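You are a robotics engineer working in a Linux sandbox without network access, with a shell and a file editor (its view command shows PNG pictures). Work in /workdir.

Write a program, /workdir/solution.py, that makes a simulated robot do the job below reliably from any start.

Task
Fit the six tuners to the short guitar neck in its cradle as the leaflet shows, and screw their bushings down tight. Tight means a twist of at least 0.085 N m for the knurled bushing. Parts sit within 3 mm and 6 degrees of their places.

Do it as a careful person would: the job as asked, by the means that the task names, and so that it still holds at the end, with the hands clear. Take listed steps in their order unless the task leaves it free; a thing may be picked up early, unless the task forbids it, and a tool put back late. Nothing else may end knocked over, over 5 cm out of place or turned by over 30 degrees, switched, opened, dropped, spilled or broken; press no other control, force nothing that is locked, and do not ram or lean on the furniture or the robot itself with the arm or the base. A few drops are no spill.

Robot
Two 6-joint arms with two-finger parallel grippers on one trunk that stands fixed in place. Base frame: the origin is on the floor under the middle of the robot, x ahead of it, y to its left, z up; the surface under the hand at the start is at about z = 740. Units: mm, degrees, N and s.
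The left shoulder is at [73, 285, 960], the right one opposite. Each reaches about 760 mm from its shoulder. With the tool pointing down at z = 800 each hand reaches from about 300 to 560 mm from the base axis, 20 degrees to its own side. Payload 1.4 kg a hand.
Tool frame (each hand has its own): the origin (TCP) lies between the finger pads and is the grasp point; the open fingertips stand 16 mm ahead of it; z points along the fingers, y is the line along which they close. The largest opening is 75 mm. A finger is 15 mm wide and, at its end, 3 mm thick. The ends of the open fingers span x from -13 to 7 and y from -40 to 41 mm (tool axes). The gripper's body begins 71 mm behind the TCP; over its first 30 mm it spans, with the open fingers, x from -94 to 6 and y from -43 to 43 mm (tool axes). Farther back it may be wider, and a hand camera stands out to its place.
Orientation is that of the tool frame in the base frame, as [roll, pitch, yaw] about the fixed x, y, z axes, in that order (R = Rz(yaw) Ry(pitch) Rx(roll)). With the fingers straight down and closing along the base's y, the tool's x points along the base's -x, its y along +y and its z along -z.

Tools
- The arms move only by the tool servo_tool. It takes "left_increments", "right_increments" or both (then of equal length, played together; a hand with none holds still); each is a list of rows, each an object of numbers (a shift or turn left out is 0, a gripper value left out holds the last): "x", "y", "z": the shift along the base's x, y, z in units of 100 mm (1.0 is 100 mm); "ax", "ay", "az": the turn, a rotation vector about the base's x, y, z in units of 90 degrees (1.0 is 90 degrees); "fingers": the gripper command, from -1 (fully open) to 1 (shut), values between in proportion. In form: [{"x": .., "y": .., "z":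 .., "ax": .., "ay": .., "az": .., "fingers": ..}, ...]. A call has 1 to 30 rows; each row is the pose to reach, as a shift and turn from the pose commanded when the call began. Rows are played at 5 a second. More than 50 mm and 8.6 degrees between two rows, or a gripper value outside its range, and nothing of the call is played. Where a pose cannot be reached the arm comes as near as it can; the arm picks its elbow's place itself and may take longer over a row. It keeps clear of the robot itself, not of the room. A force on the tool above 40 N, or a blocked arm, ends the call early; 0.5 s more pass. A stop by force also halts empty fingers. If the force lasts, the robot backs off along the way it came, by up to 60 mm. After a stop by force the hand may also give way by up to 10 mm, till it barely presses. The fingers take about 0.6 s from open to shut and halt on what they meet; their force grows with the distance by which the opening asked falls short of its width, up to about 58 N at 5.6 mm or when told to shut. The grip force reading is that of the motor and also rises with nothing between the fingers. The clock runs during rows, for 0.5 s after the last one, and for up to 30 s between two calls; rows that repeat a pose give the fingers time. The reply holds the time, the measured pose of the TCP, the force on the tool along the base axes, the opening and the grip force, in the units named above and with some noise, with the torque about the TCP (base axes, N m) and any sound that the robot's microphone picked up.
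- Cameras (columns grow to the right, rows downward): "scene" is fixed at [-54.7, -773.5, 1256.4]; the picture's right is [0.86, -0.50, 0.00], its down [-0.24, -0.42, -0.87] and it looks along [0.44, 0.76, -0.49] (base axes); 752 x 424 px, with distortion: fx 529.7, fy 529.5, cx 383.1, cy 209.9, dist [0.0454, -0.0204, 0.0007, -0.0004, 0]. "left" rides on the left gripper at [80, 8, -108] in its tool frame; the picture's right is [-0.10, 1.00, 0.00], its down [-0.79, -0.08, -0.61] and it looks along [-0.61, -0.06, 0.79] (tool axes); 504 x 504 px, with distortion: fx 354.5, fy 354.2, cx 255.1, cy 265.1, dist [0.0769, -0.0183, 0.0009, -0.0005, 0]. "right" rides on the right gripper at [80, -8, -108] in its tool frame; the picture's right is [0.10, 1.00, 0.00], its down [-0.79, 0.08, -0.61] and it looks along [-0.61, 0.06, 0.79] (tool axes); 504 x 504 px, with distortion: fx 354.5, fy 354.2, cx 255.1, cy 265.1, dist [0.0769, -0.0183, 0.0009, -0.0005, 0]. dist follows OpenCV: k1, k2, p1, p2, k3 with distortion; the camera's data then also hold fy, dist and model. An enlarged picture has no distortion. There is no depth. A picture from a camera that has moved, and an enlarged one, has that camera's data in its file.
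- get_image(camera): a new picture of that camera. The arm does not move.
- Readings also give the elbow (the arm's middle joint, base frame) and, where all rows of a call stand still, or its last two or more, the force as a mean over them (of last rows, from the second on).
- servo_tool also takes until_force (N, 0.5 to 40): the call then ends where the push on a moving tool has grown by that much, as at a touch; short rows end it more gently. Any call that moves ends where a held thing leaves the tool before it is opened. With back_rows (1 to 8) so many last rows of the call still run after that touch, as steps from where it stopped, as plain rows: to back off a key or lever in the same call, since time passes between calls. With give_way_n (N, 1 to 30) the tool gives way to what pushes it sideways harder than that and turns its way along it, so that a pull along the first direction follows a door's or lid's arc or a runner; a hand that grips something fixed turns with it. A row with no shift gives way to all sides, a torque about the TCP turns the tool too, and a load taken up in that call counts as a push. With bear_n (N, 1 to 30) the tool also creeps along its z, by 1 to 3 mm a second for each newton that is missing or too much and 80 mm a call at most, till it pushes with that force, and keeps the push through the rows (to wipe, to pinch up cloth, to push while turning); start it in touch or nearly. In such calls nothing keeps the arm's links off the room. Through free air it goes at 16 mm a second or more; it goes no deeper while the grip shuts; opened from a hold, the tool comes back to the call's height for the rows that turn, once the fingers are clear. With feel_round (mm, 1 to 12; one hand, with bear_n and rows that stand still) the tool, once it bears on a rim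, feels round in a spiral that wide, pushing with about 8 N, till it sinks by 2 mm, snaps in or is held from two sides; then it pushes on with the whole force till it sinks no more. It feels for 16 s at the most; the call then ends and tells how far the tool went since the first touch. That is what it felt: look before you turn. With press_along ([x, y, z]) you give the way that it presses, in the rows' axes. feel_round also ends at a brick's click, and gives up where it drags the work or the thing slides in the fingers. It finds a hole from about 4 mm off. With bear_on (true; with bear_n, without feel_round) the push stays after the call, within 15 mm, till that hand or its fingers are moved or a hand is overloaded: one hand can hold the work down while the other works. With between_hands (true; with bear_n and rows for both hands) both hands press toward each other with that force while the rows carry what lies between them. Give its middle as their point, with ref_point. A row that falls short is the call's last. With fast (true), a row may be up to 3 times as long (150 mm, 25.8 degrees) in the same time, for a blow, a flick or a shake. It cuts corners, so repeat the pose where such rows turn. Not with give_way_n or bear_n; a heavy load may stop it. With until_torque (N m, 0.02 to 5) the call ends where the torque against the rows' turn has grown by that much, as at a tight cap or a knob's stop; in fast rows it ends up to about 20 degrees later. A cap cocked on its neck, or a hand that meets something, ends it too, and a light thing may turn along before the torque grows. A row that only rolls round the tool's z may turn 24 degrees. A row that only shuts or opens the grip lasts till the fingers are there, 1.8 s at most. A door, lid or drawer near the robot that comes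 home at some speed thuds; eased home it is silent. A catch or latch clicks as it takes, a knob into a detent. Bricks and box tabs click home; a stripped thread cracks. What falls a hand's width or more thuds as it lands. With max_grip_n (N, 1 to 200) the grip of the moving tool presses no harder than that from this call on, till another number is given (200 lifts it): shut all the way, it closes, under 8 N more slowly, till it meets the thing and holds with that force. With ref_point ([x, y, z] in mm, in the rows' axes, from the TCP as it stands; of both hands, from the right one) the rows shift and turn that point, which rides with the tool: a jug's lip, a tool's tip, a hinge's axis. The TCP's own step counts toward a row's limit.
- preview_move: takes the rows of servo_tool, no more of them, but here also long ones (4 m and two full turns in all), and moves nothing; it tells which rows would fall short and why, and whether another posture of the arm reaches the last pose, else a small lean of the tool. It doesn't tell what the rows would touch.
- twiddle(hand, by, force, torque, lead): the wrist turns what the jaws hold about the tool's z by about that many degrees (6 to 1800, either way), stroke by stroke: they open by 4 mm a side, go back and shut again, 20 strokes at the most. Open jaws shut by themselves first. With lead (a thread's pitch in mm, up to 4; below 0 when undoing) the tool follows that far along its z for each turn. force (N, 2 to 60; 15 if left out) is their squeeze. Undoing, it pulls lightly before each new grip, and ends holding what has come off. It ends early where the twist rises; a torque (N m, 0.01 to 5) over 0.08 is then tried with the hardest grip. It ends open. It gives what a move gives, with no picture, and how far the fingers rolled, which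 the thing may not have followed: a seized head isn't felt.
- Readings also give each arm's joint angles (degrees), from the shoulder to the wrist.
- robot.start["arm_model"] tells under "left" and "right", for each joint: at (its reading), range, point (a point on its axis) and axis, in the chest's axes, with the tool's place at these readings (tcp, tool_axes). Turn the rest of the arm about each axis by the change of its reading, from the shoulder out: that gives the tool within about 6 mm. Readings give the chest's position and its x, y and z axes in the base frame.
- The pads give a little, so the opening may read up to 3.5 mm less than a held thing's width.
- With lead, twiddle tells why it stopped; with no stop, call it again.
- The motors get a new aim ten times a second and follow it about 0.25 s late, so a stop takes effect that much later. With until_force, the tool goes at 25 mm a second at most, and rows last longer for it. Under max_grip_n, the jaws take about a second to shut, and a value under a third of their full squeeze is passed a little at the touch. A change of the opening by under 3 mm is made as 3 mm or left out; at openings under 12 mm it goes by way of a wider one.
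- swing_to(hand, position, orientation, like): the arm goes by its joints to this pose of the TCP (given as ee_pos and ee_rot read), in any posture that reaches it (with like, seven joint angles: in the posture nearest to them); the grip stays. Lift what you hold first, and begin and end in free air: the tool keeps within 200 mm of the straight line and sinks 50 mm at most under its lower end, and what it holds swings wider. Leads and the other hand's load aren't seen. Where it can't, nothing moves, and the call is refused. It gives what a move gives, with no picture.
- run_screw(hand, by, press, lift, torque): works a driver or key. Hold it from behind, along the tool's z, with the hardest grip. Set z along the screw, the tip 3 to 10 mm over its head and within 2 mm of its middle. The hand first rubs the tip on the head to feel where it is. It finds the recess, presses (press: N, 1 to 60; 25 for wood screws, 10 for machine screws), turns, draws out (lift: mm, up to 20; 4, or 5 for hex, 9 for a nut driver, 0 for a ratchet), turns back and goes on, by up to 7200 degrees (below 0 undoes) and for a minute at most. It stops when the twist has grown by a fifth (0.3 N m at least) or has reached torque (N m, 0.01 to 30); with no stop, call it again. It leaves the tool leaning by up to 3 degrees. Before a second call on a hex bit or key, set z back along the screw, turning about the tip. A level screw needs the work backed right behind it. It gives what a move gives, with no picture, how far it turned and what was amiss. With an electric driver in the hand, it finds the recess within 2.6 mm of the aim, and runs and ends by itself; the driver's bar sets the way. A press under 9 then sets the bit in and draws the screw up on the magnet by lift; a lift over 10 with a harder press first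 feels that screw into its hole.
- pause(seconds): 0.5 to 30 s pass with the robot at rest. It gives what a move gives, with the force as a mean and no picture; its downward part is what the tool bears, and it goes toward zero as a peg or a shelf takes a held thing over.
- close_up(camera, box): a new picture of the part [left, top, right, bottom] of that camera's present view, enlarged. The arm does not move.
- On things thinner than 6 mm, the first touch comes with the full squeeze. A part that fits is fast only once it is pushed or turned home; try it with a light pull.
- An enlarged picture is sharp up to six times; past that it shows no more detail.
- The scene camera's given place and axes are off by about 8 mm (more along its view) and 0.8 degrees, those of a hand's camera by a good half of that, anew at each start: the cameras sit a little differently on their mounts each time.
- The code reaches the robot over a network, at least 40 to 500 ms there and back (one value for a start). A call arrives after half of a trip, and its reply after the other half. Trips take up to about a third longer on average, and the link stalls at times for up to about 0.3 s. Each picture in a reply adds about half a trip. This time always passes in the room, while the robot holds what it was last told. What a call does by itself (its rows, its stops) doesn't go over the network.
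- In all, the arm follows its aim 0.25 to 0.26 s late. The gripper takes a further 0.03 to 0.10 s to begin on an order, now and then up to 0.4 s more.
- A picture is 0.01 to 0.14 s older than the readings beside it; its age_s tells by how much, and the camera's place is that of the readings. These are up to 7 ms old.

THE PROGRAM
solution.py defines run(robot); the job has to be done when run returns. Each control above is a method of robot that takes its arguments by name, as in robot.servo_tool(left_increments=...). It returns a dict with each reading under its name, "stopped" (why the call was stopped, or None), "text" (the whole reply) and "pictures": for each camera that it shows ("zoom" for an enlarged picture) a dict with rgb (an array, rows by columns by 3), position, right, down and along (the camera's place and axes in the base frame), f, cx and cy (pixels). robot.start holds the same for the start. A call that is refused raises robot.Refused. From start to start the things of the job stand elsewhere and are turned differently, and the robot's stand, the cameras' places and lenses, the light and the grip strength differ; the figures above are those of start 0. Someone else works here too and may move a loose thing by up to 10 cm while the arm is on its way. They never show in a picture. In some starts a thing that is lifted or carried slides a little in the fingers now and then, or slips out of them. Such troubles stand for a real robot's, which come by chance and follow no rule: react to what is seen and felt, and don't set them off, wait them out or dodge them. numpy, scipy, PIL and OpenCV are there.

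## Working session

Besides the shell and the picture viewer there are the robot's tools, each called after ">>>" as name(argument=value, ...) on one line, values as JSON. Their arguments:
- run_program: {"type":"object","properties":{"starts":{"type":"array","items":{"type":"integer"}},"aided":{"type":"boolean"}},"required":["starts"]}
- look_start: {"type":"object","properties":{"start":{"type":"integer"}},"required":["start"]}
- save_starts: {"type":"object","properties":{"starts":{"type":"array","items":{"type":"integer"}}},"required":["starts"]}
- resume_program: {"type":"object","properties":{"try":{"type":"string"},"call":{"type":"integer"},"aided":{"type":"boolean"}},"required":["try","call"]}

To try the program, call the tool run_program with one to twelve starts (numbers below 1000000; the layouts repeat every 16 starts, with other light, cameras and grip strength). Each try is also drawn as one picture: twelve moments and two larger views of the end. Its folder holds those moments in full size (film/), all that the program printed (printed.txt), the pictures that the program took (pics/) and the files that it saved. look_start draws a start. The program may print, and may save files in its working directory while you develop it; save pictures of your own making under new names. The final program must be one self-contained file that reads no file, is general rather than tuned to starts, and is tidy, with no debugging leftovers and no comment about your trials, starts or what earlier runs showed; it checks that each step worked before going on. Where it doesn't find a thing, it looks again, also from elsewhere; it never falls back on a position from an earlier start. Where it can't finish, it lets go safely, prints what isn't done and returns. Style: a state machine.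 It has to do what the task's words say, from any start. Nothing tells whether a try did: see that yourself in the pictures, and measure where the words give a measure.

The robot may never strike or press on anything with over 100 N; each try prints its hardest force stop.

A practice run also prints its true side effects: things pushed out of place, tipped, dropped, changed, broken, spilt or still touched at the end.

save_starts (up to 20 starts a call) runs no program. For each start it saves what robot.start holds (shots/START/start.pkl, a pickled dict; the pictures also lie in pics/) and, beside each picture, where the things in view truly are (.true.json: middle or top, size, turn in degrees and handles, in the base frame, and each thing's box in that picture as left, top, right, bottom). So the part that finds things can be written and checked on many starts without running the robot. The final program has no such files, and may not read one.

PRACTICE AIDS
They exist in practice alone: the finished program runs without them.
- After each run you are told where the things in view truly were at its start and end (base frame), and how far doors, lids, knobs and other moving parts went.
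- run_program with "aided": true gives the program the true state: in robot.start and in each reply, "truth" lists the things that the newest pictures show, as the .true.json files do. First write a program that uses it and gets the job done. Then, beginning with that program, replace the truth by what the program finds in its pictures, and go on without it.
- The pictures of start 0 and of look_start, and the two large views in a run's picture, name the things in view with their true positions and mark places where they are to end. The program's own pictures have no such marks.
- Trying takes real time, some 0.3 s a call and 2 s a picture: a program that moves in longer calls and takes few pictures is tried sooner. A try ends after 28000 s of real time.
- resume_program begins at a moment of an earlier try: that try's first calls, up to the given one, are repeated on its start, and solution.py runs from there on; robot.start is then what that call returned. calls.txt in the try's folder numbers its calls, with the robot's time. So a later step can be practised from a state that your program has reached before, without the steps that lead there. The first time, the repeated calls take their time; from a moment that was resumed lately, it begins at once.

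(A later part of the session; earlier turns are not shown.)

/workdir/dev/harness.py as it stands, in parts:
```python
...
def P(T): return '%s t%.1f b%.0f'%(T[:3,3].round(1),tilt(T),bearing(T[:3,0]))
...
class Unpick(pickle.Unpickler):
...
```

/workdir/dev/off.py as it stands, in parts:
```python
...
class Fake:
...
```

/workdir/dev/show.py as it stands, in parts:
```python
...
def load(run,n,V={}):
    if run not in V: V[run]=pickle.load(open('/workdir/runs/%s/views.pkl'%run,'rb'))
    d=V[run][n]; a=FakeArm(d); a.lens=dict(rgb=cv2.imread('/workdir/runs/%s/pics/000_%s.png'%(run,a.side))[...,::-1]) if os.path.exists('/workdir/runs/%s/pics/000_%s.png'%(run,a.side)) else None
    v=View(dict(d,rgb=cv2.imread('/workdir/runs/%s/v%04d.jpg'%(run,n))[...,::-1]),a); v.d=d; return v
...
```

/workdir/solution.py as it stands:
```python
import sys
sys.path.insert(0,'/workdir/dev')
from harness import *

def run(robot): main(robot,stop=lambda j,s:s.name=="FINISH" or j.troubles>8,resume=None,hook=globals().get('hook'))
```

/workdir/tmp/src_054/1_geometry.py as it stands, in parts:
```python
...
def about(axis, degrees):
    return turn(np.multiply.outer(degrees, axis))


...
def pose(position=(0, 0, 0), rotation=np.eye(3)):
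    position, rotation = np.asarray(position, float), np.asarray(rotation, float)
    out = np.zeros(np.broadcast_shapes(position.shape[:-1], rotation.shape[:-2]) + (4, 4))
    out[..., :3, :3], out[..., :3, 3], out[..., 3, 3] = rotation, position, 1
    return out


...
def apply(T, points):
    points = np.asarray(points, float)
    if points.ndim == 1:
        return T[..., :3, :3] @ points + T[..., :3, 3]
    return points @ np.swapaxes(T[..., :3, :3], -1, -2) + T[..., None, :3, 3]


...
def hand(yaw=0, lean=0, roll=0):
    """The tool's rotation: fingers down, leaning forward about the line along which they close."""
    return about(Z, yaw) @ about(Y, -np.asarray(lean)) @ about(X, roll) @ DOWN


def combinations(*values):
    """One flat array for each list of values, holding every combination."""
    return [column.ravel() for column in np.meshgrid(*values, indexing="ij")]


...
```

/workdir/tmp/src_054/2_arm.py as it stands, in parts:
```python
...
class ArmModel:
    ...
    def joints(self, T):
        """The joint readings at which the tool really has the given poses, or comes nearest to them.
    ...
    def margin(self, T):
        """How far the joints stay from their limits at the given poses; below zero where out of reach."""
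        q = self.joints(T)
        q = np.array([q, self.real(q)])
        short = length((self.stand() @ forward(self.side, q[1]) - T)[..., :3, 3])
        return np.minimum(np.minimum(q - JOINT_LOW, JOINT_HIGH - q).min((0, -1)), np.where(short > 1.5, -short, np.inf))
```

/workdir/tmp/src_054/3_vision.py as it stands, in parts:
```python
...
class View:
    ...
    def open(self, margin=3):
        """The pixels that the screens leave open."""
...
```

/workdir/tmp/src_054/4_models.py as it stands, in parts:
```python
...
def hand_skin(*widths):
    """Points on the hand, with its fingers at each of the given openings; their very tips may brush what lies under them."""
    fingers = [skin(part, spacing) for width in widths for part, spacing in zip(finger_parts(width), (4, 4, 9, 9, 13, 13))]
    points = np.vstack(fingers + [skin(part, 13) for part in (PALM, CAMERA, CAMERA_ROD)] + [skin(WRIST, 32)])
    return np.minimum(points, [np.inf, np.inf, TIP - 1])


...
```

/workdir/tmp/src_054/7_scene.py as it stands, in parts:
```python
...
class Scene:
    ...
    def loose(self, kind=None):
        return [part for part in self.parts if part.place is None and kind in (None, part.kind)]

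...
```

```bash
cd /workdir; tail -c +29001 src/9_job*; cat src/4b_kinds*; cat src/6_finding*
```

```text
# A family of grasps: tool poses in the part's frame, by direction and by seat, and their costs; the poses with the
# shallowest seats; the leans with which the part can be fitted; the width that the jaws read on it
# and the opening with which they come and go.
Grip = namedtuple("Grip", "tools costs shallow fitting width opening")

# A kind of part: the point by which it is spotted, the edge support that proves it, the ways in which it may lie,
# its grips, the turns (with costs) that leave it much the same to the fingers, and (rest, tilt, cost) for laying it down.
Kind = namedtuple("Kind", "name shape anchor proof rests grips likenesses laydowns")


def grip(centre, width, opening, yaws, leans, seats, rolls=(0,), fitting=()):
    """Grasps round a centre; a seat is how far the fingertips reach past it, how far they lie aside of it, and a cost."""
    yaw, lean, roll = combinations(yaws, leans, rolls)
    depth, aside, cost = np.transpose(seats)
    tools = pose(centre, hand(yaw, lean, roll))[:, None] @ pose(np.c_[aside, 0 * aside, depth - TIP])
    return Grip(tools, np.abs(roll)[:, None] / 5 + cost, tools[:, depth == depth.min()], fitting, width, opening)


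def head_grip():
    """Grasps on a bushing's head; they cost the more, the nearer its flank comes to the edges of the pads."""
    seats = [(depth, aside, abs(aside) / 5) for depth in (0.5, 2, 3.5, 5.5) for aside in (0, 2.5, -2.5)]
    grasps = grip(HEAD, 13, 25, (0,), range(-180, 180, 5), seats, fitting=range(-25, 11))
    x, _, z = np.moveaxis(apply(inv(grasps.tools), HEAD + np.outer((0, 3, -3), Z)), -1, 0)
    bite = np.min([TIP - z, 5.2 - x, 6.8 + x], axis=0)
    insecurity = np.where(bite.max(-1) < 1.5, np.inf, 24 / (bite[..., 0] + bite.max(-1) + 1) - 2)
    return grasps._replace(costs=grasps.costs + insecurity)


def rests(*tips, yaws=range(0, 360, 10)):
    return np.vstack([about(Z, yaws) @ turn(tip) for tip in tips])


TUNERS = Kind(
    "tuner", TUNER, BUTTON, 0.58, [rests(0 * X), rests(90 * X, -90 * X), rests(-90 * Y, 135 * Y)],
    [grip((2, 0, 9), 17, 28, (0, 180), range(-180, 180, 5), [(2, 0, 0), (0.5, 0, 0.75)], fitting=range(-25, 26)),
     grip((0, 0, 28), 5, 18, range(0, 360, 30), range(-90, 91, 5), [(4, 0, 1.5), (2.5, 0, 2.5)])],
    (np.eye(3)[None], np.zeros(1)),
    [(0 * X, 0 * X, 0), (0 * X, 20 * Y, 4), (0 * X, 40 * Y, 8), (0 * X, 20 * X, 6), (0 * X, -20 * X, 6),
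     (90 * X, 0 * X, 2), (-90 * X, 0 * X, 2)])

SPINS = range(0, 360, 15)
ASKEW = np.array([0, 10, -10, 20, -20, 35, -35, 50, -50, 70, -70, 90, -90])
BUSHINGS = Kind(
    "bushing", BUSHING, HEAD, 0.75, [rests(0 * X, 180 * X, yaws=[0]), rests(90 * X, 59 * X, yaws=SPINS)], [head_grip()],
    (rests(*np.outer(ASKEW, X), yaws=SPINS), np.interp(abs(ASKEW), (0, 20, 35, 50, 90), (0, 7, 34, 36, 30)).repeat(len(SPINS))),
    [(rest * Y, tip * Y, cost) for rest, tip, cost in (
        (0, 0, 0), (0, 8, 2), (0, -8, 2), (0, 16, 6), (0, -16, 6), (90, 0, 0), (90, 15, 1), (-90, 0, 0), (-90, -15, 1),
        (180, 0, 0))])

NECK_GRIP = grip((0, NECK_MIDDLE + 10, -3), 47, 66, (-90, 90), (-10, 0, 10),
                 [(depth, aside, (5 - depth) / 2 + abs(aside) / 6) for depth in (5, 0, -4) for aside in (0, -25, 25)],
                 range(-35, 36, 5))
# ---------------------------------------------------------------- finding things

CELL = 4
CHART = np.stack(np.meshgrid(np.arange(100, 900, CELL), np.arange(-700, 700, CELL), indexing="ij"), -1)


def warmth(view):
    """How much warmer than grey each pixel is, with the camera's own colour cast taken out."""
    tint = [np.log((rgb[..., 0] + 8.0) / (rgb[..., 2] + 8.0)) for rgb in (view.rgb, view.arm.lens["rgb"])]
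    return tint[0] - np.percentile(tint[1], 40)


def blue(view):
    return warmth(view) < -0.22


def wooden(view):
    return warmth(view) > 0.25


def rosewood(view):
    red, green, blue_ = np.moveaxis(np.log(cv2.blur(view.rgb, (3, 3)) + 8.0), -1, 0)
    return red + blue_ - 2 * green > 0.1


def pale(view):
    return (view.image[..., 2] > 1.1 * np.median(np.r_[0, view.image[..., 2][view.open()]])) & (warmth(view) < 0.35)


def chart(views, z, feature):
    """A level plane from above: 1 where the views show the feature, -1 where they don't, 0 where unseen."""
    total, count = np.zeros((2, *CHART.shape[:2]), np.float32)
    for view in views:
        pixels = view.project(np.dstack([CHART, np.full(CHART.shape[:2], z)])).astype(np.float32)
        layers = np.dstack([np.ones(view.rgb.shape[:2]), feature(view)]) * view.open()[..., None]
        seen, found = np.moveaxis(cv2.remap(np.float32(layers), pixels, None, cv2.INTER_LINEAR), -1, 0)
        total, count = total + 2 * found - seen, count + seen
    return total / np.maximum(count, 1)


def match(views, z, patches, yaws=range(0, 360, 3)):
    """The level pose at which patches, given as (feature, weight, low corner, high corner), suit the views best."""
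    reach = int(max(length(box(low, high)).max() for _, _, low, high in patches) / CELL) + 1
    charts = {feature: chart(views, z, feature) for feature, *_ in patches}
    best = (-np.inf, None)
    for yaw in yaws:
        score = 0
        for feature, plane in charts.items():
            kernel = np.zeros((2 * reach + 1, 2 * reach + 1), np.float32)
            for _, weight, low, high in [patch for patch in patches if patch[0] is feature]:
                corners = box(low, high)[[0, 1, 3, 2]] @ about(Z, yaw)[:2, :2].T / CELL + reach
                cv2.fillConvexPoly(kernel, np.int32(16 * corners[:, ::-1]), weight, shift=4)
            score = score + cv2.filter2D(plane, -1, kernel, borderType=cv2.BORDER_CONSTANT)
        if score.max() > best[0]:
            best = score.max(), pose([*CHART.reshape(-1, 2)[score.argmax()], z], about(Z, yaw))
    return best[1]


CRADLE_PATCHES = [(blue, -1, (-56, -76), (56, 76)), (blue, 2, (-41, -62), (41, 62))]


def find_cradle(view, spread):
    """Finds the cradle by its block; it reaches from there toward the robot's left."""
    rough = match([view], BLOCK_TOP - 4, CRADLE_PATCHES, range(-90, 90, 3))
    rough = search(CRADLE, spin(raised(rough, 4), range(-6, 7, 2)), [view], grid(12, 1.5), 1.5)[0]
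    return fit(CRADLE, rough, [view], spread, (6, 4, 3, 2, 1.5, 1, 1, 0.5, 0.5))


NECK_PATCHES = [(rosewood, -0.5, (-45, 0), (45, 530)), (rosewood, 1, (-22, 84), (22, 512)),
                (wooden, -1, (-50, -92), (50, 60)), (wooden, 1, (-36, -76), (36, 70))]
BOARD_PATCHES = [(wooden, -1, (-145, -80), (145, 80)), (wooden, 1, (-125, -60), (125, 60))]
LEAFLET_PATCHES = [(pale, -1, (-30, -240), (20, 240)), (pale, 1, (0, -210), (30, 210))]
LEVEL = (10, 10, 0.2, 0.05, 0.05, 3)


def find_large(shape, patches, z, views):
    """Finds the neck, the board or the leaflet."""
    rough = search(shape, spin(match(views, z, patches), np.arange(-2, 2.1, 0.5)), views, grid(10, 2), 2.5)[0]
    return fit(shape, rough, views, LEVEL, (6, 4, 4, 3, 3, 2))


def spots(view, least):
    """Pixels at which something small differs from all that lies round it, the palest first."""
    scale = max(view.scale(view.at_height(view.centre, TABLE)), 0.7)
    image = cv2.resize(view.image, None, fx=1 / scale, fy=1 / scale, interpolation=cv2.INTER_AREA)
    free = cv2.resize(np.float32(view.open(1.5)), image.shape[1::-1])
    rows, columns = free.shape
    padded = np.pad(image, ((21, 21), (21, 21), (0, 0)), constant_values=99)
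    ring = [padded[i:i + rows, j:j + columns] for i, j in np.int32(lathe((20, 0), sides=32)[:, :2] + 21.5)]
    novelty = np.partition([length(image - other) for other in ring], 1, axis=0)[1]
    strength = cv2.GaussianBlur(np.minimum(novelty, 3) * free, (0, 0), 4)
    peaks = np.argwhere((strength > least) & (strength == cv2.dilate(strength, np.ones((13, 13)))))
    peaks = sorted(peaks, key=lambda peak: -(strength * image[..., 2])[tuple(peak)])
    return [(peak[::-1] + 0.5) * scale - 0.5 for peak in peaks]


TILTS = np.array([about(about(Z, yaw) @ X, lean) for lean in (11, 22) for yaw in range(0, 360, 30)])


def anchored(kind, points, rotations):
    return pose(points, rotations) @ pose(-kind.anchor)


def resting(kind, rotations, level):
    """Heights of the anchor, where the part lies on a level with the given rotations."""
    return level + ((kind.anchor - kind.shape.corners) @ rotations[:, 2].T).max(0)


def best_fit(shape, poses, view, reach, spread=(4, 4, 4, 5, 5, 5), tries=3):
    """The best fit that starts from one of the poses, shifted across the view."""
    starts = search(shape, poses, [view], grid(reach, 1, view.camera[:3, :2].T), 0.9)[:tries]
    return max([fit(shape, T, [view], spread, (2, 1.5, 1, 0.7, 0.5)) for T in starts], key=lambda found: found.support)


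def crispness(T, view):
    """How crisp a ring the view shows where a bushing at pose T has the mouth of its bore; not a number if that is hidden."""
    index, pixels, normal, _ = view.edges(BORE, T)
    if len(index) < 8:
        return np.nan
    scale = view.scale(T[:3, 3])
    ring, across = pixels[:, None] + scale * grid(0.5, 0.1, np.eye(2)), max(0.2 * scale, 1) * normal[:, None]
    return np.log(length(view.sample(ring + across) - view.sample(ring - across)) + 0.1).mean(0).max()


def upended(kind, T, view):
    """Whether a bushing that seems to have pose T is the other way up: seen end on, its outline doesn't tell."""
    end_on = abs(unit(view.eye - T[:3, 3]) @ T[:3, 2]) > 0.6
    return kind is BUSHINGS and end_on and crispness(T @ END_OVER_END, view) > crispness(T, view) + 0.35


def identify(kind, view, pixel, level):
    """The pose in which a part of this kind best explains the spot at a pixel."""

    def lying(rotations):
        points = np.array([view.at_height(pixel, z) for z in resting(kind, rotations, level)])
        return best_fit(kind.shape, anchored(kind, points, rotations), view, 7)

    fits = []
    for rotations in kind.rests:
        fits.append(lying(rotations))
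        T = fits[0].pose
        if len(fits) == 1 and 0.3 < fits[0].support < kind.proof + 0.1:
            fits.append(best_fit(kind.shape, anchored(kind, apply(T, kind.anchor), TILTS @ T[:3, :3]), view, 4))
        if fits[-1].support > kind.proof + 0.1:
            break
    found = max(fits, key=lambda found: found.support)
    return lying((found.pose @ END_OVER_END)[None, :3, :3]) if upended(kind, found.pose, view) else found


def sight_cradle(arm, cradle, first):
    """What a new picture of the block tells for calibration."""
    if first:
        view = arm.look()
        found = find_cradle(view, (15, 15, 15, 6, 6, 6))
    else:
        view = arm.look(cradle.position, 190)
        rough = search(CRADLE, [cradle.pose], [view], grid(21, 1.5), 1.5)[0]
        found = fit(CRADLE, rough, [view], (10, 10, 10, 4, 4, 4), (4, 3, 2, 1, 1, 0.5, 0.5))
    return [sighting(view, found, True)] if found.support > 0.4 else []


def sight_fingers(arm):
    view = arm.look(arm.tool()[:3, 3], max(arm.width + 40, 70))
    view.screens, shape = [], gripper(arm.width)
    rough = search(shape, [view.tool], [view], grid(9, 0.75, view.camera[:3, :2].T), 0.75)[0]
    found = fit(shape, rough, [view], (6, 6, 6, 1, 1, 1), (3, 2, 1, 1, 0.5, 0.5))
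    return [sighting(view, found, False)] if found.support > 0.3 else []
```

```bash
cd /workdir; cat src/4_models*; cat dev/off.py dev/go.py; ls runs/054_start29/states | tail -20
```

```text
# ---------------------------------------------------------------- the hand and the things of the job

TIP = 14.2


def finger_parts(width):
    """The tips, roots and feet of both fingers, as solids with eight corners."""
    sections = [np.c_[box(low, high), np.full(4, z)] + [0, width / 2, 0] for low, high, z in (
        ((-6.8, 0), (5.2, 2.8), TIP), ((-32.6, 1), (5.1, 7.9), -13), ((-72, 5.3), (4.5, 24.1), -50),
        ((-94, 4), (5, 30), -52), ((-94, 4), (5, 30), -64))]
    return [np.vstack(sections[k:k + 2]) * [1, side, 1] for k in (0, 1, 3) for side in (-1, 1)]


PALM = box((-94, -45, -110), (6, 45, -60))
WRIST = box((-76, -32, -200), (-12, 32, -110))
CAMERA = apply(pose([89, 0, -120], about(Y, -38)), box((-10, -21, -10), (10, 21, 10)))
CAMERA_ROD = box((-12, -13, -124), (80, 13, -109))


@lru_cache(maxsize=None)
def gripper(width):
    return Shape(list(zip(finger_parts(width) + [PALM], [-BRIGHT] * 4 + [None] * 3)))


def skin(corners, spacing):
    """Points all over a solid with eight corners."""
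    points = corners.reshape(2, 2, 2, 3)
    for _ in range(3):
        count = int(length(points[1] - points[0]).max() / spacing) + 2
        points = np.moveaxis(np.linspace(points[0], points[1], count), 0, 2)
    outer = np.ones(points.shape[:3], bool)
    outer[1:-1, 1:-1, 1:-1] = False
    return points[outer]


@lru_cache(maxsize=None)
def hand_skin(*widths):
    """Points on the hand, with its fingers at each of the given openings; their very tips may brush what lies under them."""
    fingers = [skin(part, spacing) for width in widths for part, spacing in zip(finger_parts(width), (4, 4, 9, 9, 13, 13))]
    points = np.vstack(fingers + [skin(part, 13) for part in (PALM, CAMERA, CAMERA_ROD)] + [skin(WRIST, 32)])
    return np.minimum(points, [np.inf, np.inf, TIP - 1])


# A tuner: origin under its post, x toward its button.
BUTTON = np.array([31.5, 0, 6.8])
POST_TOP = 40.2
POST = Shape([(lathe((2.95, 28), (2.95, 39), (2.1, POST_TOP)), ANY)], spacing=0.7)
TUNER = Shape([
    (slab(rounded((-8.8, -8.8), (12.8, 8.8), 3.5), (0.7, 0), (0, 0.7), (0, 11.7), (0.7, 12.4)), ANY),
    (lathe((4.7, 12.4), (4.7, 17.9), (2.95, 19.4)), ANY),
    (lathe((2.95, 19.4), (2.95, 39), (2.1, POST_TOP)), ANY),
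    (lathe((2, 12.8), (2, 25), sides=12)[:, [2, 0, 1]] + [0, 0, BUTTON[2]], ANY),
    (slab([(x, side * y) for x, y in ((23.9, 4), (27.3, 7.6), (32, 9.35), (37.2, 8), (38.7, 3.9)) for side in (-1, 1)],
          (0.8, 4.4), (0, 5.6), (0, 8), (0.8, 9.2)), BLUE)], matte=False)

# A bushing: origin at the foot of its stem.
STEM, BUSHING_TOP = 5.0, 12.0
HEAD = np.array([0, 0, 8.5])
END_OVER_END = pose(2 * HEAD, about(X, 180))
MOUTHS = rim(BUSHING_TOP * Z, 3.2, 1, ANY) + rim(0 * Z, 3.2, -1, ANY)
BUSHING = Shape([(lathe((7, STEM), (6.8, BUSHING_TOP)), ANY), (lathe((4.1, 0), (4.1, STEM)), ANY)], 0.7, MOUTHS, matte=False)
BORE = Shape([(solid, None) for solid in BUSHING.solids], marks=MOUTHS)

# The cradle: origin on top of its block, y toward the saddle. The posts stand at PLACES.
PLACES = [np.array([x, y, 0.0]) for x in (24, -24) for y in (42, 0, -42)]
POCKET_DEPTH = 6.0
BLOCK_TOP = TABLE + 30.6
BLOCK_SOLIDS = [box((-14.43, -61.8, -18.2), (14.43, 61.8, 0)), box((-40.85, -61.8, -18.2), (40.85, 61.8, -POCKET_DEPTH))]
BLOCK_SOLIDS += [box((-40.85, a, -18.2), (40.85, b, 0))
                 for a, b in ((-61.8, -51.55), (-32.45, -9.55), (9.55, 32.45), (51.55, 61.8))]
BLOCK_SOLIDS += [box((side * 37.5, -61.8, -18.2), (side * 40.85, 61.8, -3.95)) for side in (-1, 1)]
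CRADLE = Shape([(solid, COLD) for solid in BLOCK_SOLIDS]
               + [(box((-45, -69, -30.6), (45, 521, -18.2)), None), (box((-45, 465, -18.2), (45, 521, 20)), None)], 2.5)

# The neck: origin on top of its headstock between the middle holes, y toward the heel.
HEAD_THICKNESS = 13.1
NECK_MIDDLE = 217.0
NECK_SEAT = pose([0, 0, 19.1])
HEAD_OUTLINE = [(12, -80.6), (32, -73.6), (37.4, -64), (37.4, 55.5), (34, 65.5), (25, 73.5), (-25, 73.5),
                (-34, 65.5), (-37.4, 55.5), (-37.4, -56), (-35, -66), (-14, -77.4)]
FRETBOARD = [(-21.5, 83), (21.5, 83), (27, 515), (-27, 515)]
NECK = Shape([(slab(HEAD_OUTLINE, (0, 0), (0, -HEAD_THICKNESS)), WARM),
              (box((-22, 60, -HEAD_THICKNESS), (22, 83, 0)), None), (box((-22, 81, 0), (22, 85.5, 13.3)), None),
              (slab(FRETBOARD, (15, -HEAD_THICKNESS), (2, -2), (0, 5)), None),
              (slab(FRETBOARD, (0, 5), (0, 11)), -BLUE)],
             3, [mark for place in PLACES for mark in rim(place, 5.1, 1, BRIGHT)])

FRETS = Shape([(box((-18, y - 1, 11), (18, y + 1, 12)), BRIGHT) for y in 689.3 - 600 / 2 ** (np.arange(1, 21) / 12)], 4)
POST_OUT = POST_TOP - POCKET_DEPTH - NECK_SEAT[2, 3]


@lru_cache(maxsize=None)
def mounted(height):
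    """A bushing on its post, with its head at a height over the headstock: origin in the mouth of the hole."""
    solids = [solid + (height - STEM) * Z for solid in BUSHING.solids]
    post = lathe((2.95, 0), (2.95, POST_OUT - 1.2), (2.1, POST_OUT))
    return Shape([(solid, ANY) for solid in (*solids, post)], 0.7, rim(solids[0][-1] * Z, 3.2, 1, ANY), matte=False)


# The room that the hand takes which carries the neck.
NECK_HAND = Shape([(lathe((200, 0), (200, 500)) + NECK_MIDDLE * Y, None)])

# The board on which the parts came: origin on its top, the pegs toward y.
BOARD_THICKNESS = 9.0
PEGS = Shape([(lathe((2.5, 0), (2.5, 8), sides=12) + [x, 36, 0], ANY) for x in range(-100, 101, 40)])
BOARD = Shape([(box((-125, -60, -BOARD_THICKNESS), (125, 60, 0)), WARM)] + [(peg, None) for peg in PEGS.solids], 4)

# The leaflet on its stand: origin at the middle of its front foot, x toward its back.
LEAFLET = Shape([(slab([(0, 0), (193, 0), (96, 265)], (0, -210), (0, 210))[:, [0, 2, 1]], BRIGHT)], 6, berth=8)

# The robot's own trunk.
TRUNK = Shape([(box((-90, -437, 811), (161, 437, 853)), None)]
              + [(lathe((60, 811), (60, 1100), sides=8) + base * [1, 1, 0], None) for base in ARM_BASE.values()])


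# Room to keep out of: all that is not surveyed yet, and other people's work to both sides of the cradle.
UNSEEN = Shape([(box((100, -800, 0), (950, 800, 800)), None), (box((560, -800, 0), (950, 800, 1010)), None)])
UNSURVEYED = Shape([(box((-300, -900, -50), (700, 900, 30)), None), (box((220, -900, -50), (700, 900, 240)), None)])
NEIGHBOURS = Shape([(box(low, high), None) for low, high in (
    ((-180, -900, -50), (700, -425, -12)), ((-180, -900, -50), (700, -500, 30)),
    ((220, -900, -50), (700, -510, 240)), ((-180, 640, -50), (700, 900, 30)))])
WORK_AREA = np.array([(-178, -470), (450, 600)])


def disc(radius):
    return cv2.getStructuringElement(cv2.MORPH_ELLIPSE, (2 * radius + 1, 2 * radius + 1))


class Relief:
    """How high things stand over each square millimetre of the table."""

    CORNER, SIZE = np.array([-120, -800]), np.array([1100, 1600])

    def __init__(self, things):
        height = np.full(self.SIZE, TABLE, np.float32)
        for thing in things:
            berth = thing.shape.berth
            for corners, planes in zip(thing.shape.solids, thing.shape.planes):
                cells = self.cells(apply(thing.pose, corners))
                low, high = np.clip([cells.min(0) - berth, cells.max(0) + berth + 1], 0, self.SIZE)
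                a, b, c, d = (planes @ inv(thing.pose)).T[..., None, None]
                x, y = np.ogrid[low[0]:high[0], low[1]:high[1]]
                z = -(a * (x + self.CORNER[0]) + b * (y + self.CORNER[1]) + d - berth) / np.where(np.abs(c) < 1e-5, 1e-5, c)
                upper = c[:, 0, 0] > -1e-5
                top = np.where(z[upper].min(0) >= z[~upper].max(0), z[upper].min(0), TABLE)
                height[x, y] = np.maximum(height[x, y], top)
        self.maps = {0: height}

    def widened(self, margin):
        if margin not in self.maps:
            self.maps[margin] = cv2.dilate(self.maps[0], disc(margin) if margin < 10 else np.ones((2 * margin + 1,) * 2))
        return self.maps[margin]

    def cells(self, points):
        return np.clip(np.rint(points[..., :2] - self.CORNER), 0, self.SIZE - 1).astype(int)

    def under(self, points, margin=0):
        cells = self.cells(points)
        return self.widened(margin)[cells[..., 0], cells[..., 1]]

    def hides(self, point, eyes, margin):
        """For each eye, whether something stands between it and a point."""
        sight = point + unit(eyes - point)[:, None] * np.arange(15, 200, 5)[:, None]
        ground = self.under(sight, margin)
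        low = (sight[..., 2] < ground) & (ground > self.under(point, margin) + 5)
        return low.any(1) | TRUNK.hides(eyes, point, margin)

    def room(self, poses, points, margin=0):
        """For each pose, how far the points that ride with it stay above everything."""
        rooms = [np.zeros(0)]
        for first in range(0, len(poses), 200):
            placed = apply(poses[first:first + 200], points)
            rooms.append((placed[..., 2] - self.under(placed, margin)).min(-1))
        return np.concatenate(rooms)


"""offline: load a saved state with a kinematic stand-in for the robot"""
from harness import *
import harness
class Halt(Exception): pass
class Fake:
    Refused=Halt
    def __init__(s): s.job=None; s.n=0; s.rows=[]
    def servo_tool(s,**k):
        out=dict(stopped=None,text='',pictures={})
        for a in s.job.arms:
            T=forward(a.side,a.aim); w=a.width
            if a.side+'_increments' in k:
                R=k[a.side+'_increments']; st=np.array([[r[c] for c in('x','y','z','ax','ay','az')] for r in R])*np.repeat([100,90],3)
                Ts=nudged(T,st); q=inverse(a.side,Ts); s.rows.append(q); T=Ts[-1]
                if 'fingers' in R[-1]: w=37.5*(1-R[-1]['fingers'])
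            out.update({a.side+'_ee_pos':T[:3,3],a.side+'_ee_rot':Rotation.from_matrix(T[:3,:3]).as_euler('xyz',degrees=True),a.side+'_gripper_width':w,a.side+'_wrist_force':np.zeros(3),a.side+'_wrist_torque':np.zeros(3)})
        return out
    def close_up(s,**k): raise Halt
def state(run,call):
    harness.SPY=Fake(); f=glob.glob('/workdir/runs/%s/states/*_%s.pkl'%(run,call))[0]
    job,name=Unpick(open(f,'rb')).load(); harness.SPY.job=job; return job,name
def step(job,name):
    try: return getattr(job,State[name].value)()
    except Halt: pass
"""python3 dev/go.py STOPS [resume.pkl] : builds and writes the harness stub"""
import sys,glob
sys.path.insert(0,'/workdir/dev'); import build
build.build()
stops=sys.argv[1]; res=None
if len(sys.argv)>2 and sys.argv[2]!='-':
    res=[sorted(glob.glob('/workdir/runs/%s/states/*_%s.pkl'%tuple(a.split(':'))),key=lambda f:'FETCH' not in f)[0] for a in sys.argv[2].split(',')]; print(res)
extra=sys.argv[3] if len(sys.argv)>3 else ''
cond='s.name in %r'%stops.split(',') if not stops.startswith('=') else stops[1:]
open('/workdir/solution.py','w').write("import sys\nsys.path.insert(0,'/workdir/dev')\nfrom harness import *\n%s\ndef run(robot): main(robot,stop=lambda j,s:%s,resume=%r,hook=globals().get('hook'))\n"%(extra,cond,res))
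SEARCH_107.pkl
SEARCH_110.pkl
SEARCH_70.pkl
SEARCH_83.pkl
SEARCH_86.pkl
SEARCH_88.pkl
SEARCH_95.pkl
SEARCH_99.pkl
SEAT_TUNER_131.pkl
SEAT_TUNER_160.pkl
SEAT_TUNER_186.pkl
SEAT_TUNER_214.pkl
SEAT_TUNER_268.pkl
SEAT_TUNER_317.pkl
SET_BUSHING_383.pkl
SET_BUSHING_409.pkl
SET_BUSHING_442.pkl
SET_BUSHING_467.pkl
SET_BUSHING_493.pkl
SURVEY_61.pkl
```

```bash
cd /workdir; cat dev/harness.py; cat dev/y2.py; cat dev/ed.py; cat dev/m.py; ls tmp/*.txt
```

```text
"""runs the built program with logging; STOP=callable(job,state) ends early; resumes from pickles"""
from dv import *
import traceback,io,glob,builtins
LOG=None; VIEWS=[]; SPY=None
def log(*a):
    LOG.write(' '.join(str(x) for x in a)+'\n'); LOG.flush()
def short(t): return '%s%s y%d t%d'%(t['name'].split()[-1][:4],[int(c) for c in t['centre']],t.get('yaw',0),t.get('tilt',0))
def near(p,n=1):
    T=[t for t in SPY.truth if 'centre' in t and any(k in t['name'] for k in('sealed','knurled','guitar neck'))]
    return ' '.join(short(t) for t in sorted(T,key=lambda t:length(np.subtract(t['centre'],p)))[:n])
def P(T): return '%s t%.1f b%.0f'%(T[:3,3].round(1),tilt(T),bearing(T[:3,0]))
def wrap(cls,name,after=None,before=None):
    f=getattr(cls,name)
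    def g(*a,**k):
        b=before(*a,**k) if before else None
        r=f(*a,**k)
        if after: after(r,b,*a,**k)
        return r
    setattr(cls,name,g)
NAMES={id(getattr(F,n)):n for n in 'TUNER BUSHING CRADLE NECK BOARD POST LEAFLET'.split()}
class Pick(pickle.Pickler):
    def persistent_id(s,o):
        if isinstance(o,Spy): return 'robot'
        return GLOBALS.get(id(o))
class Unpick(pickle.Unpickler):
    def persistent_load(s,k): return SPY if k=='robot' else eval(k,vars(F))
GLOBALS={id(eval(k,vars(F))):k for k in [n for n,v in vars(F).items() if isinstance(v,(Shape,Kind,Grip))]+['%s.grips[%d]'%(k,i) for k in('TUNERS','BUSHINGS') for i in range(len(getattr(F,k).grips))]}
def install():
    def say(*a):
        log('PRINT',*a); builtins.print(*a); e=sys.exc_info()[1]
        if e is not None and not isinstance(e,Trouble): log(traceback.format_exc())
    F.print=say
    import dv; dv.print=log
    def looked(v,b,arm,point=None,size=None):
        v.n=len(VIEWS); v.rec=dict(pack(v),call=SPY.n,truth=[t for t in SPY.truth if 'centre' in t],point=point,size=size,fits=[]); v.rec.pop('png'); v.rec['pic']=SPY.npic; VIEWS.append(v.rec)
        cv2.imwrite('v%04d.jpg'%v.n,v.rgb[...,::-1],[cv2.IMWRITE_JPEG_QUALITY,95])
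    wrap(Arm,'look',looked)
    def fitted(r,b,shape,T,views,*a,**k):
        for v in views: v.rec['fits'].append((NAMES.get(id(shape)),r.pose,r.support,[(GLOBALS.get(id(t.shape)),t.pose.copy()) for t in v.screens[1:]]))
    wrap(F,'fit',fitted)
    last=lambda:'v%d '%(len(VIEWS)-1)+' '.join('%s%.2f'%(k[0],max(f[2] for f in VIEWS[-1]['fits'] if f[0]==k)) for k in dict.fromkeys(f[0] for f in VIEWS[-1]['fits']) if k)
    wrap(Scene,'examine',lambda r,b,s,arm,p,lv:log('  examine',p.round(),last(),'->',(s.parts[-1].kind.name+' '+P(s.parts[-1].pose)+' | '+near(s.parts[-1].middle)) if len(s.dismissed)==b else 'nothing'),lambda s,*a:len(s.dismissed))
    wrap(Scene,'take_stock',lambda r,b,s,arm,*a:log('  stock v%d'%r.n,arm.side,'parts',len(s.parts),'dropped',[p.middle.round() for p in b if p not in s.parts]),lambda s,*a:list(s.parts))
    wrap(Scene,'sight',lambda r,b,s,p,arm:log('  sight',r,last(),P(p.pose),'moved',gap(b,p.pose)[:3].round(1),'|',near(p.middle)),lambda s,p,arm:p.pose)
    wrap(Scene,'track',lambda r,b,s,t,v,*a,**k:(not r or v.rec['size']) and log('  track',NAMES[id(t.shape)],r,last(),P(t.pose),'moved',gap(b,t.pose).round(1)),lambda s,t,*a,**k:t.pose)
    wrap(Scene,'track_fretboard',lambda r,b,s,v:log('  fretboard',r,last(),P(s.neck.pose),'moved',gap(b,s.neck.pose).round(1),'|',near(s.neck.middle if 0 else apply(s.neck.pose,[0,217,0]))),lambda s,v:s.neck.pose)
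    wrap(Scene,'local',lambda r,b,s,t,v:log('    local',last(),gap(t.pose,r@t.pose).round(1)))
    wrap(Scene,'check_tuner',lambda r,b,s,p,v:log('  check_tuner',r,gap(s.pocket(b),p.pose).round(1),'|',near(p.middle)),lambda s,p,v:p.place)
    wrap(Scene,'check_bushing',lambda r,b,s,p,v:log('  check_bushing',r if r is None else round(r,2),last(),P(p.pose),'|',near(p.middle)))
    wrap(Scene,'find_large_things',lambda r,b,s,v:log('  large',[t and P(t.pose) for t in(s.neck,s.board,s.leaflet)]))
    wrap(Job,'study_hold',lambda r,b,j,v,*a:log('  hold',last(),'w%.1f'%j.hold.arm.width,'offset',j.hold.offset[:3,3].round(1),'change',gap(b,j.hold.offset).round(1),'at',P(j.hold.thing.pose),'|',near(j.hold.thing.middle)),lambda j,*a:j.hold.offset)
    wrap(Job,'sink',lambda r,b,j,m,d,u:log('  sink',d,r,'lag',gap(raised(m,-d)@inv(j.hold.offset),j.hold.arm.tool())[:3].round(1),'F',j.hold.arm.force,'before %.1f'%u),lambda j,*a:j.hold.arm.force[2])
    wrap(Job,'take',lambda r,b,j,c,*a:log('  took w%.1f'%c.arm.width,SPY.stamp()),lambda j,c,*a:log('  take cost %.1f'%c.cost,c.arm.side,'w',c.grip.width,P(c.tool),'q',c.arm.joints(c.tool).round()))
    wrap(Route,'destination',lambda r,b,s,h:log('  destination',P(r),'q',h.arm.joints(r@inv(h.offset)).round()))
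    wrap(Arm,'grip',lambda r,b,a,o,**k:VERBOSE and log('    grip',o,'w%.1f'%a.width,'err',gap(a.goal,a.tool())[:3].round(1),'F',a.force))
    wrap(Arm,'follow',lambda r,b,a,p,*x,**k:k.get('free',True) or log('    turn',r,'q6 %.0f lag %.2f'%(a.q[5],(a.aim-a.q)[5]),'err',gap(a.goal,a.tool())[:3].round(1),'F',a.force,'M',a.torque))
    for nm in('line','creep'): wrap(Arm,nm,lambda r,b,a,T,*x,nm=nm,**k:VERBOSE>1 and log('      ',nm,r,'by',gap(b,T)[:3].round(1),'err',gap(T,a.tool()).round(1),'F',a.force),lambda a,*x,**k:a.tool())
    wrap(F,'strokes',lambda r,b,*a:log('  strokes',r[0].side,len(r[1])*5,'lean %.0f'%(180-tilt(r[1][0])),'q3min %.0f'%r[0].joints(r[1])[:,2].min()))
VERBOSE=0
def main(robot,stop=None,resume=None,hook=None):
    global LOG,SPY
    LOG=open('log.txt','w'); SPY=Spy(robot); install(); state=State.CALIBRATE
    if resume:
        if not isinstance(resume,str):
            def off(f):
                j,_=Unpick(open(f,'rb')).load(); return sum(length(forward(a.side,a.q)[:3,3]-robot.start[a.side+'_ee_pos']) for a in j.arms)
            resume=min(resume,key=off); log('resume',resume,off(resume))
        job,name=Unpick(open(resume,'rb')).load(); state=State[name]; SPY.n=int(resume.split('_')[-1][:-4])
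    else: job=Job(SPY)
    os.makedirs('states',exist_ok=True)
    class Stop(BaseException): pass
    for st in State:
        def before(j,*a,st=st):
            if st is not State.DECIDE:
                log('==',st.name,SPY.stamp()); Pick(open('states/%s_%d.pkl'%(st.name,SPY.n),'wb')).dump((j,st.name))
                if stop and stop(j,st): raise Stop
        wrap(Job,st.value,None,before)
    if hook: state=hook(job,state) or state
    try: job.run(state)
    except Stop: pass
    except Exception: log(traceback.format_exc()); builtins.print(traceback.format_exc()[-700:])
    log('END',SPY.stamp()); builtins.print(SPY.stamp()); pickle.dump(VIEWS,open('views.pkl','wb'))
from off import *
np.set_printoptions(linewidth=200,suppress=True,precision=1)
def why(run,call,kind,detail=False):
    harness.SPY=Fake(); f=glob.glob('/workdir/runs/%s/states/FETCH_%s.pkl'%(run,call))[0]
    j,n=Unpick(open(f,'rb')).load(); harness.SPY.job=j; s=j.scene
    places=[p for p in range(6) if p not in s.fitted(kind)]; goals=np.array([s.goal(kind,p) for p in places])
    t=time.time(); R=Route(kind,goals,s,j.arms); t1=time.time(); c=R.easiest(s.loose(kind)); t2=time.time(); print(run,call,'route %.1fs easiest %.1fs cost %.1f'%(t1-t,t2-t1,c.cost),'stages',len(R.stages))
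    if not len(R.stages): R.add_stages()
    print(' clearings',clearings(s,j.arms)[:,:2].tolist(),'stage values',R.values.reshape(2,-1,len(kind.laydowns),12).min((0,1,3)))
    for part in s.loose(kind):
        t=time.time(); c=R.pick(part); print(' part',P(part.pose),'z axis',part.pose[:3,2].round(2),'pick %.1f in %.1fs'%(c.cost,time.time()-t),end=' ')
        if c.cost<99:
            g=inv(part.pose)@c.tool; print(c.arm.side,c.grip.width,'q',c.arm.joints(c.tool).round(),'lean %.0f roll %.0f'%(np.degrees(np.arctan2(-g[2,0],-g[2,2])),np.degrees(np.arcsin(g[2,1]))),'anchor',apply(inv(g),kind.anchor)-TIP*Z,end=' ')
            off=inv(g)
            if kind is BUSHINGS: off=spin(off,bearing(off[1,:3])-90)
            try: T=R.destination(Hold(c.arm,part,c.grip,off)); print('->',P(T),c.arm.joints(T@inv(off)).round())
            except Trouble as e: print(e)
        else: print()
    return j,R
if __name__=='__main__':
    for a in sys.argv[1:]:
        run,call,k=a.split(':'); why(run,call,dict(T=TUNERS,B=BUSHINGS)[k])
def edit(p,*pairs):
    p='/workdir/src/'+p+'.py'; s=open(p).read()
    for a,b in pairs:
        assert s.count(a)==1,(p,a,s.count(a))
        s=s.replace(a,b)
    open(p,'w').write(s)
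def span(p,a,b,new):
    p='/workdir/src/'+p+'.py'; s=open(p).read(); assert s.count(a)==1,(a,s.count(a)); i=s.index(a); j=s.index(b,i) if b else len(s); open(p,'w').write(s[:i]+new+s[j:])
"""python3 dev/m.py run:n run:n ... : best fits of several runs' views -> tmp/a.png"""
from show import *
ims=[]
for a in sys.argv[1:]:
    run,n=a.split(':'); run=glob_run=run if '_' in run else None; v=load(run,int(n)); im=overlay(v,[]); fs=v.d['fits']
    for k in dict.fromkeys(f[0] for f in fs):
        f=max([f for f in fs if f[0]==k],key=lambda f:f[2])
        if k and (k not in('TUNER','BUSHING') or f[2]>.5):
            idx,px,_,col=screens(v,f).edges(getattr(F,k),f[1])
            for p,c in zip(px,col): cv2.circle(im,tuple((p*16).astype(int)),12,(0,0,255) if k!='BUSHING' else (0,255,0),-1,cv2.LINE_AA,4)
    cv2.putText(im,a,(5,22),0,.8,(0,255,255),2); ims.append(cv2.resize(im,(504,504)))
c=min(len(ims),4 if len(ims)>6 else 3 if len(ims)!=4 else 2); ims+=[ims[0]*0]*(-len(ims)%c); out=np.vstack([np.hstack(ims[i:i+c]) for i in range(0,len(ims),c)])
if c>2: out=cv2.resize(out,None,fx=1280/out.shape[1],fy=1280/out.shape[1],interpolation=cv2.INTER_AREA)
cv2.imwrite('/workdir/tmp/a.png',out)
tmp/l10.txt
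tmp/l11.txt
tmp/l13.txt
tmp/l6.txt
tmp/mem.txt
tmp/x.txt
tmp/y4.txt
tmp/y4b.txt
```

```bash
cd /workdir/dev; ls ../runs/054_start29/states | grep FETCH | sort -t_ -k2 -n | tail -3; cat > f1.py <<'E'
from off import *
np.set_printoptions(linewidth=200,suppress=True,precision=1)
import sys
f=sorted(glob.glob('/workdir/runs/054_start29/states/FETCH_*.pkl'),key=lambda f:int(f.split('_')[-1][:-4]))[-1]
harness.SPY=Fake(); j,n=Unpick(open(f,'rb')).load(); s=j.scene; arm=j.right
part=s.loose(BUSHINGS)[0]; print(f,P(part.pose),part.anchor, arm.errors[12:15])
A=np.array([759,-302,748.5])
for psi in (0,10,15,20,25,30,35,-15,-20,-25,-30):
    yaw,lean,depth,up=combinations(range(-40,41,5),np.arange(45,70,1.),(1,2,3.5),(0,1,2,3))
    R=about(Z,yaw)@about(X,psi)@hand(0,lean)
    T=pose(A+np.outer(up,Z),R)@pose(np.c_[0*depth,0*depth,depth-TIP])
    m=arm.margin(T); q=arm.joints(T)
    for op in (19,25):
        sk=hand_skin(14,op); z=apply(T,sk)[...,2]-TABLE; cam=(sk[:,0]>20)
        cz,fz=z[:,cam].min(1),z[:,~cam].min(1)
        ok=(m>1)&(cz>-1)&(fz>0.5)
        if ok.any():
            i=np.flatnonzero(ok)[q[ok,2].argmax()]
            print('psi',psi,'op',op,'best q',q[i],'yaw',yaw[i],'lean',lean[i],'depth',depth[i],'up',up[i],'cam %.1f fing %.1f'%(cz[i],fz[i]),'zz %.2f'%T[i,2,2])
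        else:
            ok=(cz>-1)&(fz>0.5); print('psi',psi,'op',op,'none; best margin',m[ok].max() if ok.any() else None)
E
python3 f1.py
```

```text
FETCH_524.pkl
FETCH_527.pkl
FETCH_530.pkl
/workdir/runs/054_start29/states/FETCH_530.pkl [ 762.7 -302.3  736.3] t0.2 b-0 [ 762.7 -302.3  744.8] [-14.4   1.8  -1.7]
psi 0 op 19 none; best margin -4.476930034190091
psi 0 op 25 none; best margin -4.476930034190091
psi 10 op 19 none; best margin -4.847654483928944
psi 10 op 25 none; best margin -4.847654483928944
psi 15 op 19 none; best margin -1.7100673842343364
psi 15 op 25 none; best margin -1.7100673842343364
psi 20 op 19 best q [-1.6 84.9 32.2  9.4 -1.3 20.2] yaw -15 lean 54.0 depth 1.0 up 3 cam 0.5 fing 3.3 zz -0.55
psi 20 op 25 best q [-1.6 84.9 32.2  9.4 -1.3 20.2] yaw -15 lean 54.0 depth 1.0 up 3 cam 0.5 fing 2.3 zz -0.55
psi 25 op 19 best q [-0.6 82.4 37.9  5.7  4.8 30.3] yaw -25 lean 53.0 depth 1.0 up 3 cam 1.6 fing 2.5 zz -0.55
psi 25 op 25 best q [-0.6 82.4 37.9  5.7  4.8 30.3] yaw -25 lean 53.0 depth 1.0 up 3 cam 1.6 fing 1.3 zz -0.55
psi 30 op 19 best q [-0.4 80.1 44.5 -0.1  6.8 36.9] yaw -30 lean 53.0 depth 1.0 up 3 cam 0.1 fing 1.8 zz -0.52
psi 30 op 25 best q [-0.4 84.6 32.1 12.   7.7 40.2] yaw -35 lean 48.0 depth 1.0 up 3 cam 11.7 fing 0.5 zz -0.58
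psi 35 op 19 best q [-0.4 79.  48.4 -3.9  8.3 43.3] yaw -35 lean 52.0 depth 1.0 up 3 cam 1.0 fing 1.1 zz -0.50
psi 35 op 25 none; best margin None
psi -15 op 19 none; best margin -1.6758395460820932
psi -15 op 25 none; best margin -1.6758395460820932
psi -20 op 19 best q [ -0.7  84.8  32.2  10.  -10.7 -34.5] yaw 25 lean 54.0 depth 1.0 up 3 cam 0.5 fing 3.3 zz -0.55
psi -20 op 25 best q [ -0.7  84.8  32.2  10.  -10.7 -34.5] yaw 25 lean 54.0 depth 1.0 up 3 cam 0.5 fing 2.3 zz -0.55
psi -25 op 19 best q [  0.5  82.4  38.    5.7  -6.7 -37.7] yaw 25 lean 53.0 depth 1.0 up 3 cam 1.6 fing 2.5 zz -0.55
psi -25 op 25 best q [  0.5  82.4  38.    5.7  -6.7 -37.7] yaw 25 lean 53.0 depth 1.0 up 3 cam 1.6 fing 1.3 zz -0.55
psi -30 op 19 best q [  0.3  80.1  44.6  -0.1  -8.7 -44.3] yaw 30 lean 53.0 depth 1.0 up 3 cam 0.1 fing 1.8 zz -0.52
psi -30 op 25 best q [  0.2  84.6  32.2  12.   -9.5 -47.7] yaw 35 lean 48.0 depth 1.0 up 3 cam 11.7 fing 0.5 zz -0.58
```

```bash
cd /workdir; grep -v "local\|^  hold\|^    turn" runs/054_start23/log.txt | grep -n -B12 -A10 "jaws closed on 17" | cut -c1-220; grep -n "examine" runs/054_start23/log.txt | head -30 | cut -c1-200; ls runs/054_start29/states | grep FETCH | sort -t_ -k2 -n | tr '\n' ' '
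```

```text
98-== CARRY [226 t=373 real=867 pics=104]
99-  destination [292.3 -53.9 768.6] t0.0 b180 q [ 44.  27. 115.  31.   4.  43.]
100-== SEAT_TUNER [228 t=377 real=876 pics=105]
101-  sink 4.5 True lag [ 0.3 -0.1  1.3] F [-0.54 -0.28  1.71] before 1.8
102-  track TUNER True v108 C0.67 T0.89 [292.8 -53.2 763.9] t0.5 b180 moved [ 0.1 -0.  -0.7 -0.   0.6 -0.1]
103-  check_tuner True [ 0.1 -0.  -0.7 -0.   0.6 -0.1] | tune[278, -55, 785] y90 t0
104-== FETCH [240 t=389 real=895 pics=109]
105-  stock v109 right parts 12 dropped []
106-  sight True v110 T0.75 [ 224.6 -176.8  723.7] t21.8 b48 moved [ 0.4  2.4 -1.8] | tune[227, -181, 763] y-40 t9
107-  take cost 10.2 right w 5 [ 220.6 -186.9  761.3] t174.7 b-130 q [ 33.  17. 142.  22.  -8. -17.]
108-  track TUNER True v111 T0.72 [ 225.5 -175.5  723.7] t21.5 b48 moved [ 0.8  1.2 -0.  -0.5 -0.4  0.2]
109-  track TUNER True v112 T0.61 [ 226.1 -175.5  723.3] t20.9 b49 moved [ 0.6 -0.  -0.3 -0.4  0.6  0.1]
110:PRINT Trouble in FETCH: the jaws closed on 17 mm instead of 5
111-== RECOVER [251 t=412 real=953 pics=113]
112-== INSPECT [253 t=416 real=957 pics=113]
113-  track TUNER True v113 C0.39 T0.92 [341.2 -53.9 764.4] t0.4 b0 moved [-0.3  0.1 -0.7 -0.3 -0.2  0.5]
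114-  check_tuner True [-0.3  0.1 -0.7 -0.3 -0.2  0.5] | tune[355, -55, 785] y-90 t0
115-  track TUNER True v113 C0.39 T0.92 [293.8 -95.6 764.7] t0.2 b-180 moved [ 0.4  0.3 -0.3  0.2 -0.   0.5]
116-  check_tuner True [ 0.4  0.3 -0.3  0.2 -0.   0.5] | tune[278, -97, 785] y90 t0
117-  track TUNER True v113 C0.39 T0.92 [294.5 -53.9 764.7] t0.2 b180 moved [ 1.   0.  -0.3  0.1 -0.1 -0.1]
118-  check_tuner True [ 1.   0.  -0.3  0.1 -0.1 -0.1] | tune[278, -55, 785] y90 t0
119-  track TUNER True v113 C0.39 T0.92 [341.  -95.2 764.9] t2.1 b-1 moved [-0.3  0.9 -0.1  2.   0.5 -0.4]
120-  check_tuner True [-0.3  0.9 -0.1  2.   0.5 -0.4] | tune[356, -97, 785] y-90 t0
5:  examine [ 375. -279.  756.] v36 B0.62 T0.91 -> tuner [ 375.6 -245.8  747.2] t0.0 b-90 | tune[377, -260, 769] y180 t0
6:  examine [ 303. -254.  756.] v37 B0.55 T0.88 -> tuner [ 323.5 -280.2  747.2] t0.3 b129 | tune[316, -268, 769] y39 t0
7:  examine [ 452. -260.  756.] v38 B0.59 T0.84 -> tuner [ 483.9 -257.9  746.7] t0.7 b-177 | tune[471, -258, 769] y93 t0
8:  examine [ 392. -372.  747.] v39 B0.63 T0.88 -> tuner [ 392.6 -340.3  738. ] t0.1 b-91 | tune[395, -355, 760] y180 t0
9:  examine [ 467. -401.  747.] v40 B0.52 T0.86 -> tuner [ 437.3 -394.4  738.2] t0.1 b-15 | tune[454, -398, 760] y-105 t0
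10:  examine [ 338. -203.  756.] v41 B0.93 -> bushing [ 335.9 -199.9  748.3] t0.7 b0 | bush[337, -199, 755] y90 t0
11:  examine [ 378. -205.  756.] v42 B0.93 -> bushing [ 375.8 -200.2  748.8] t0.3 b-0 | bush[377, -199, 755] y90 t0
12:  examine [ 408. -241.  756.] v43 B0.93 -> bushing [ 408.2 -241.1  749.1] t0.8 b0 | bush[410, -240, 755] y-99 t0
13:  examine [ 502. -215.  747.] v44 B0.87 -> bushing [ 502.6 -214.3  753.7] t178.9 b0 | bush[506, -212, 746] y-178 t180
14:  examine [ 299. -203.  756.] v45 B0.23 T0.11 -> nothing
15:  examine [ 197. -245.  747.] v46 B0.92 -> bushing [ 197.2 -244.6  740.3] t0.2 b0 | bush[197, -245, 746] y-14 t0
18:  examine [ 301. -198.  756.] v48 B0.19 T0.11 -> nothing
23:  examine [ 238. -165.  747.] v51 B0.55 T0.81 -> tuner [ 218.6 -190.4  743.7] t1.3 b50 | tune[227, -181, 764] y-40 t10
26:  examine [ 578. -339.  747.] v53 B0.93 -> bushing [ 578.1 -338.2  739.1] t0.1 b0 | bush[580, -339, 746] y-162 t0
27:  examine [ 457. -203.  756.] v54 B0.27 T0.21 -> nothing
30:  examine [ 575. -461.  747.] v56 B0.37 T0.34 -> nothing
52:  examine [ 453. -197.  756.] v66 B0.15 T0.10 -> nothing
74:  examine [ 411. -200.  755.] v76 B0.22 T0.15 -> nothing
99:  examine [ 485. -273.  747.] v88 B0.39 T0.23 -> nothing
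100:  examine [ 413. -509.  747.] v89 B0.37 T0.21 -> nothing
101:  examine [ 463. -299.  747.] v90 B0.29 T0.35 -> nothing
123:  examine [ 415. -202.  755.] v100 B0.16 T0.10 -> nothing
310:  examine [ 485. -285.  747.] v165 B0.41 T0.35 -> nothing
398:  examine [ 381. -199.  754.] v205 B0.23 T0.17 -> nothing
411:  examine [475. 106. 747.] v213 B0.91 -> bushing [475.7  98.4 746.9] t93.1 b-179 | bush[477, 103, 747] y-178 t90
412:  examine [357. -83. 758.] v214 B0.48 T0.57 -> nothing
427:  examine [337. 276. 801.] v223 B0.38 T0.43 -> nothing
428:  examine [470. 336. 747.] v224 B0.87 -> bushing [474.8 339.8 744.2] t63.6 b-74 | bush[469, 342, 746] y117 t64
429:  examine [358. 416. 798.] v225 B0.46 T0.42 -> nothing
FETCH_114.pkl FETCH_143.pkl FETCH_172.pkl FETCH_198.pkl FETCH_226.pkl FETCH_250.pkl FETCH_280.pkl FETCH_303.pkl FETCH_368.pkl FETCH_395.pkl FETCH_428.pkl FETCH_454.pkl FETCH_479.pkl FETCH_505.pkl FETCH_509.pkl FETCH_512.pkl FETCH_515.pkl FETCH_518.pkl FETCH_521.pkl FETCH_524.pkl FETCH_527.pkl FETCH_530.pkl 
```

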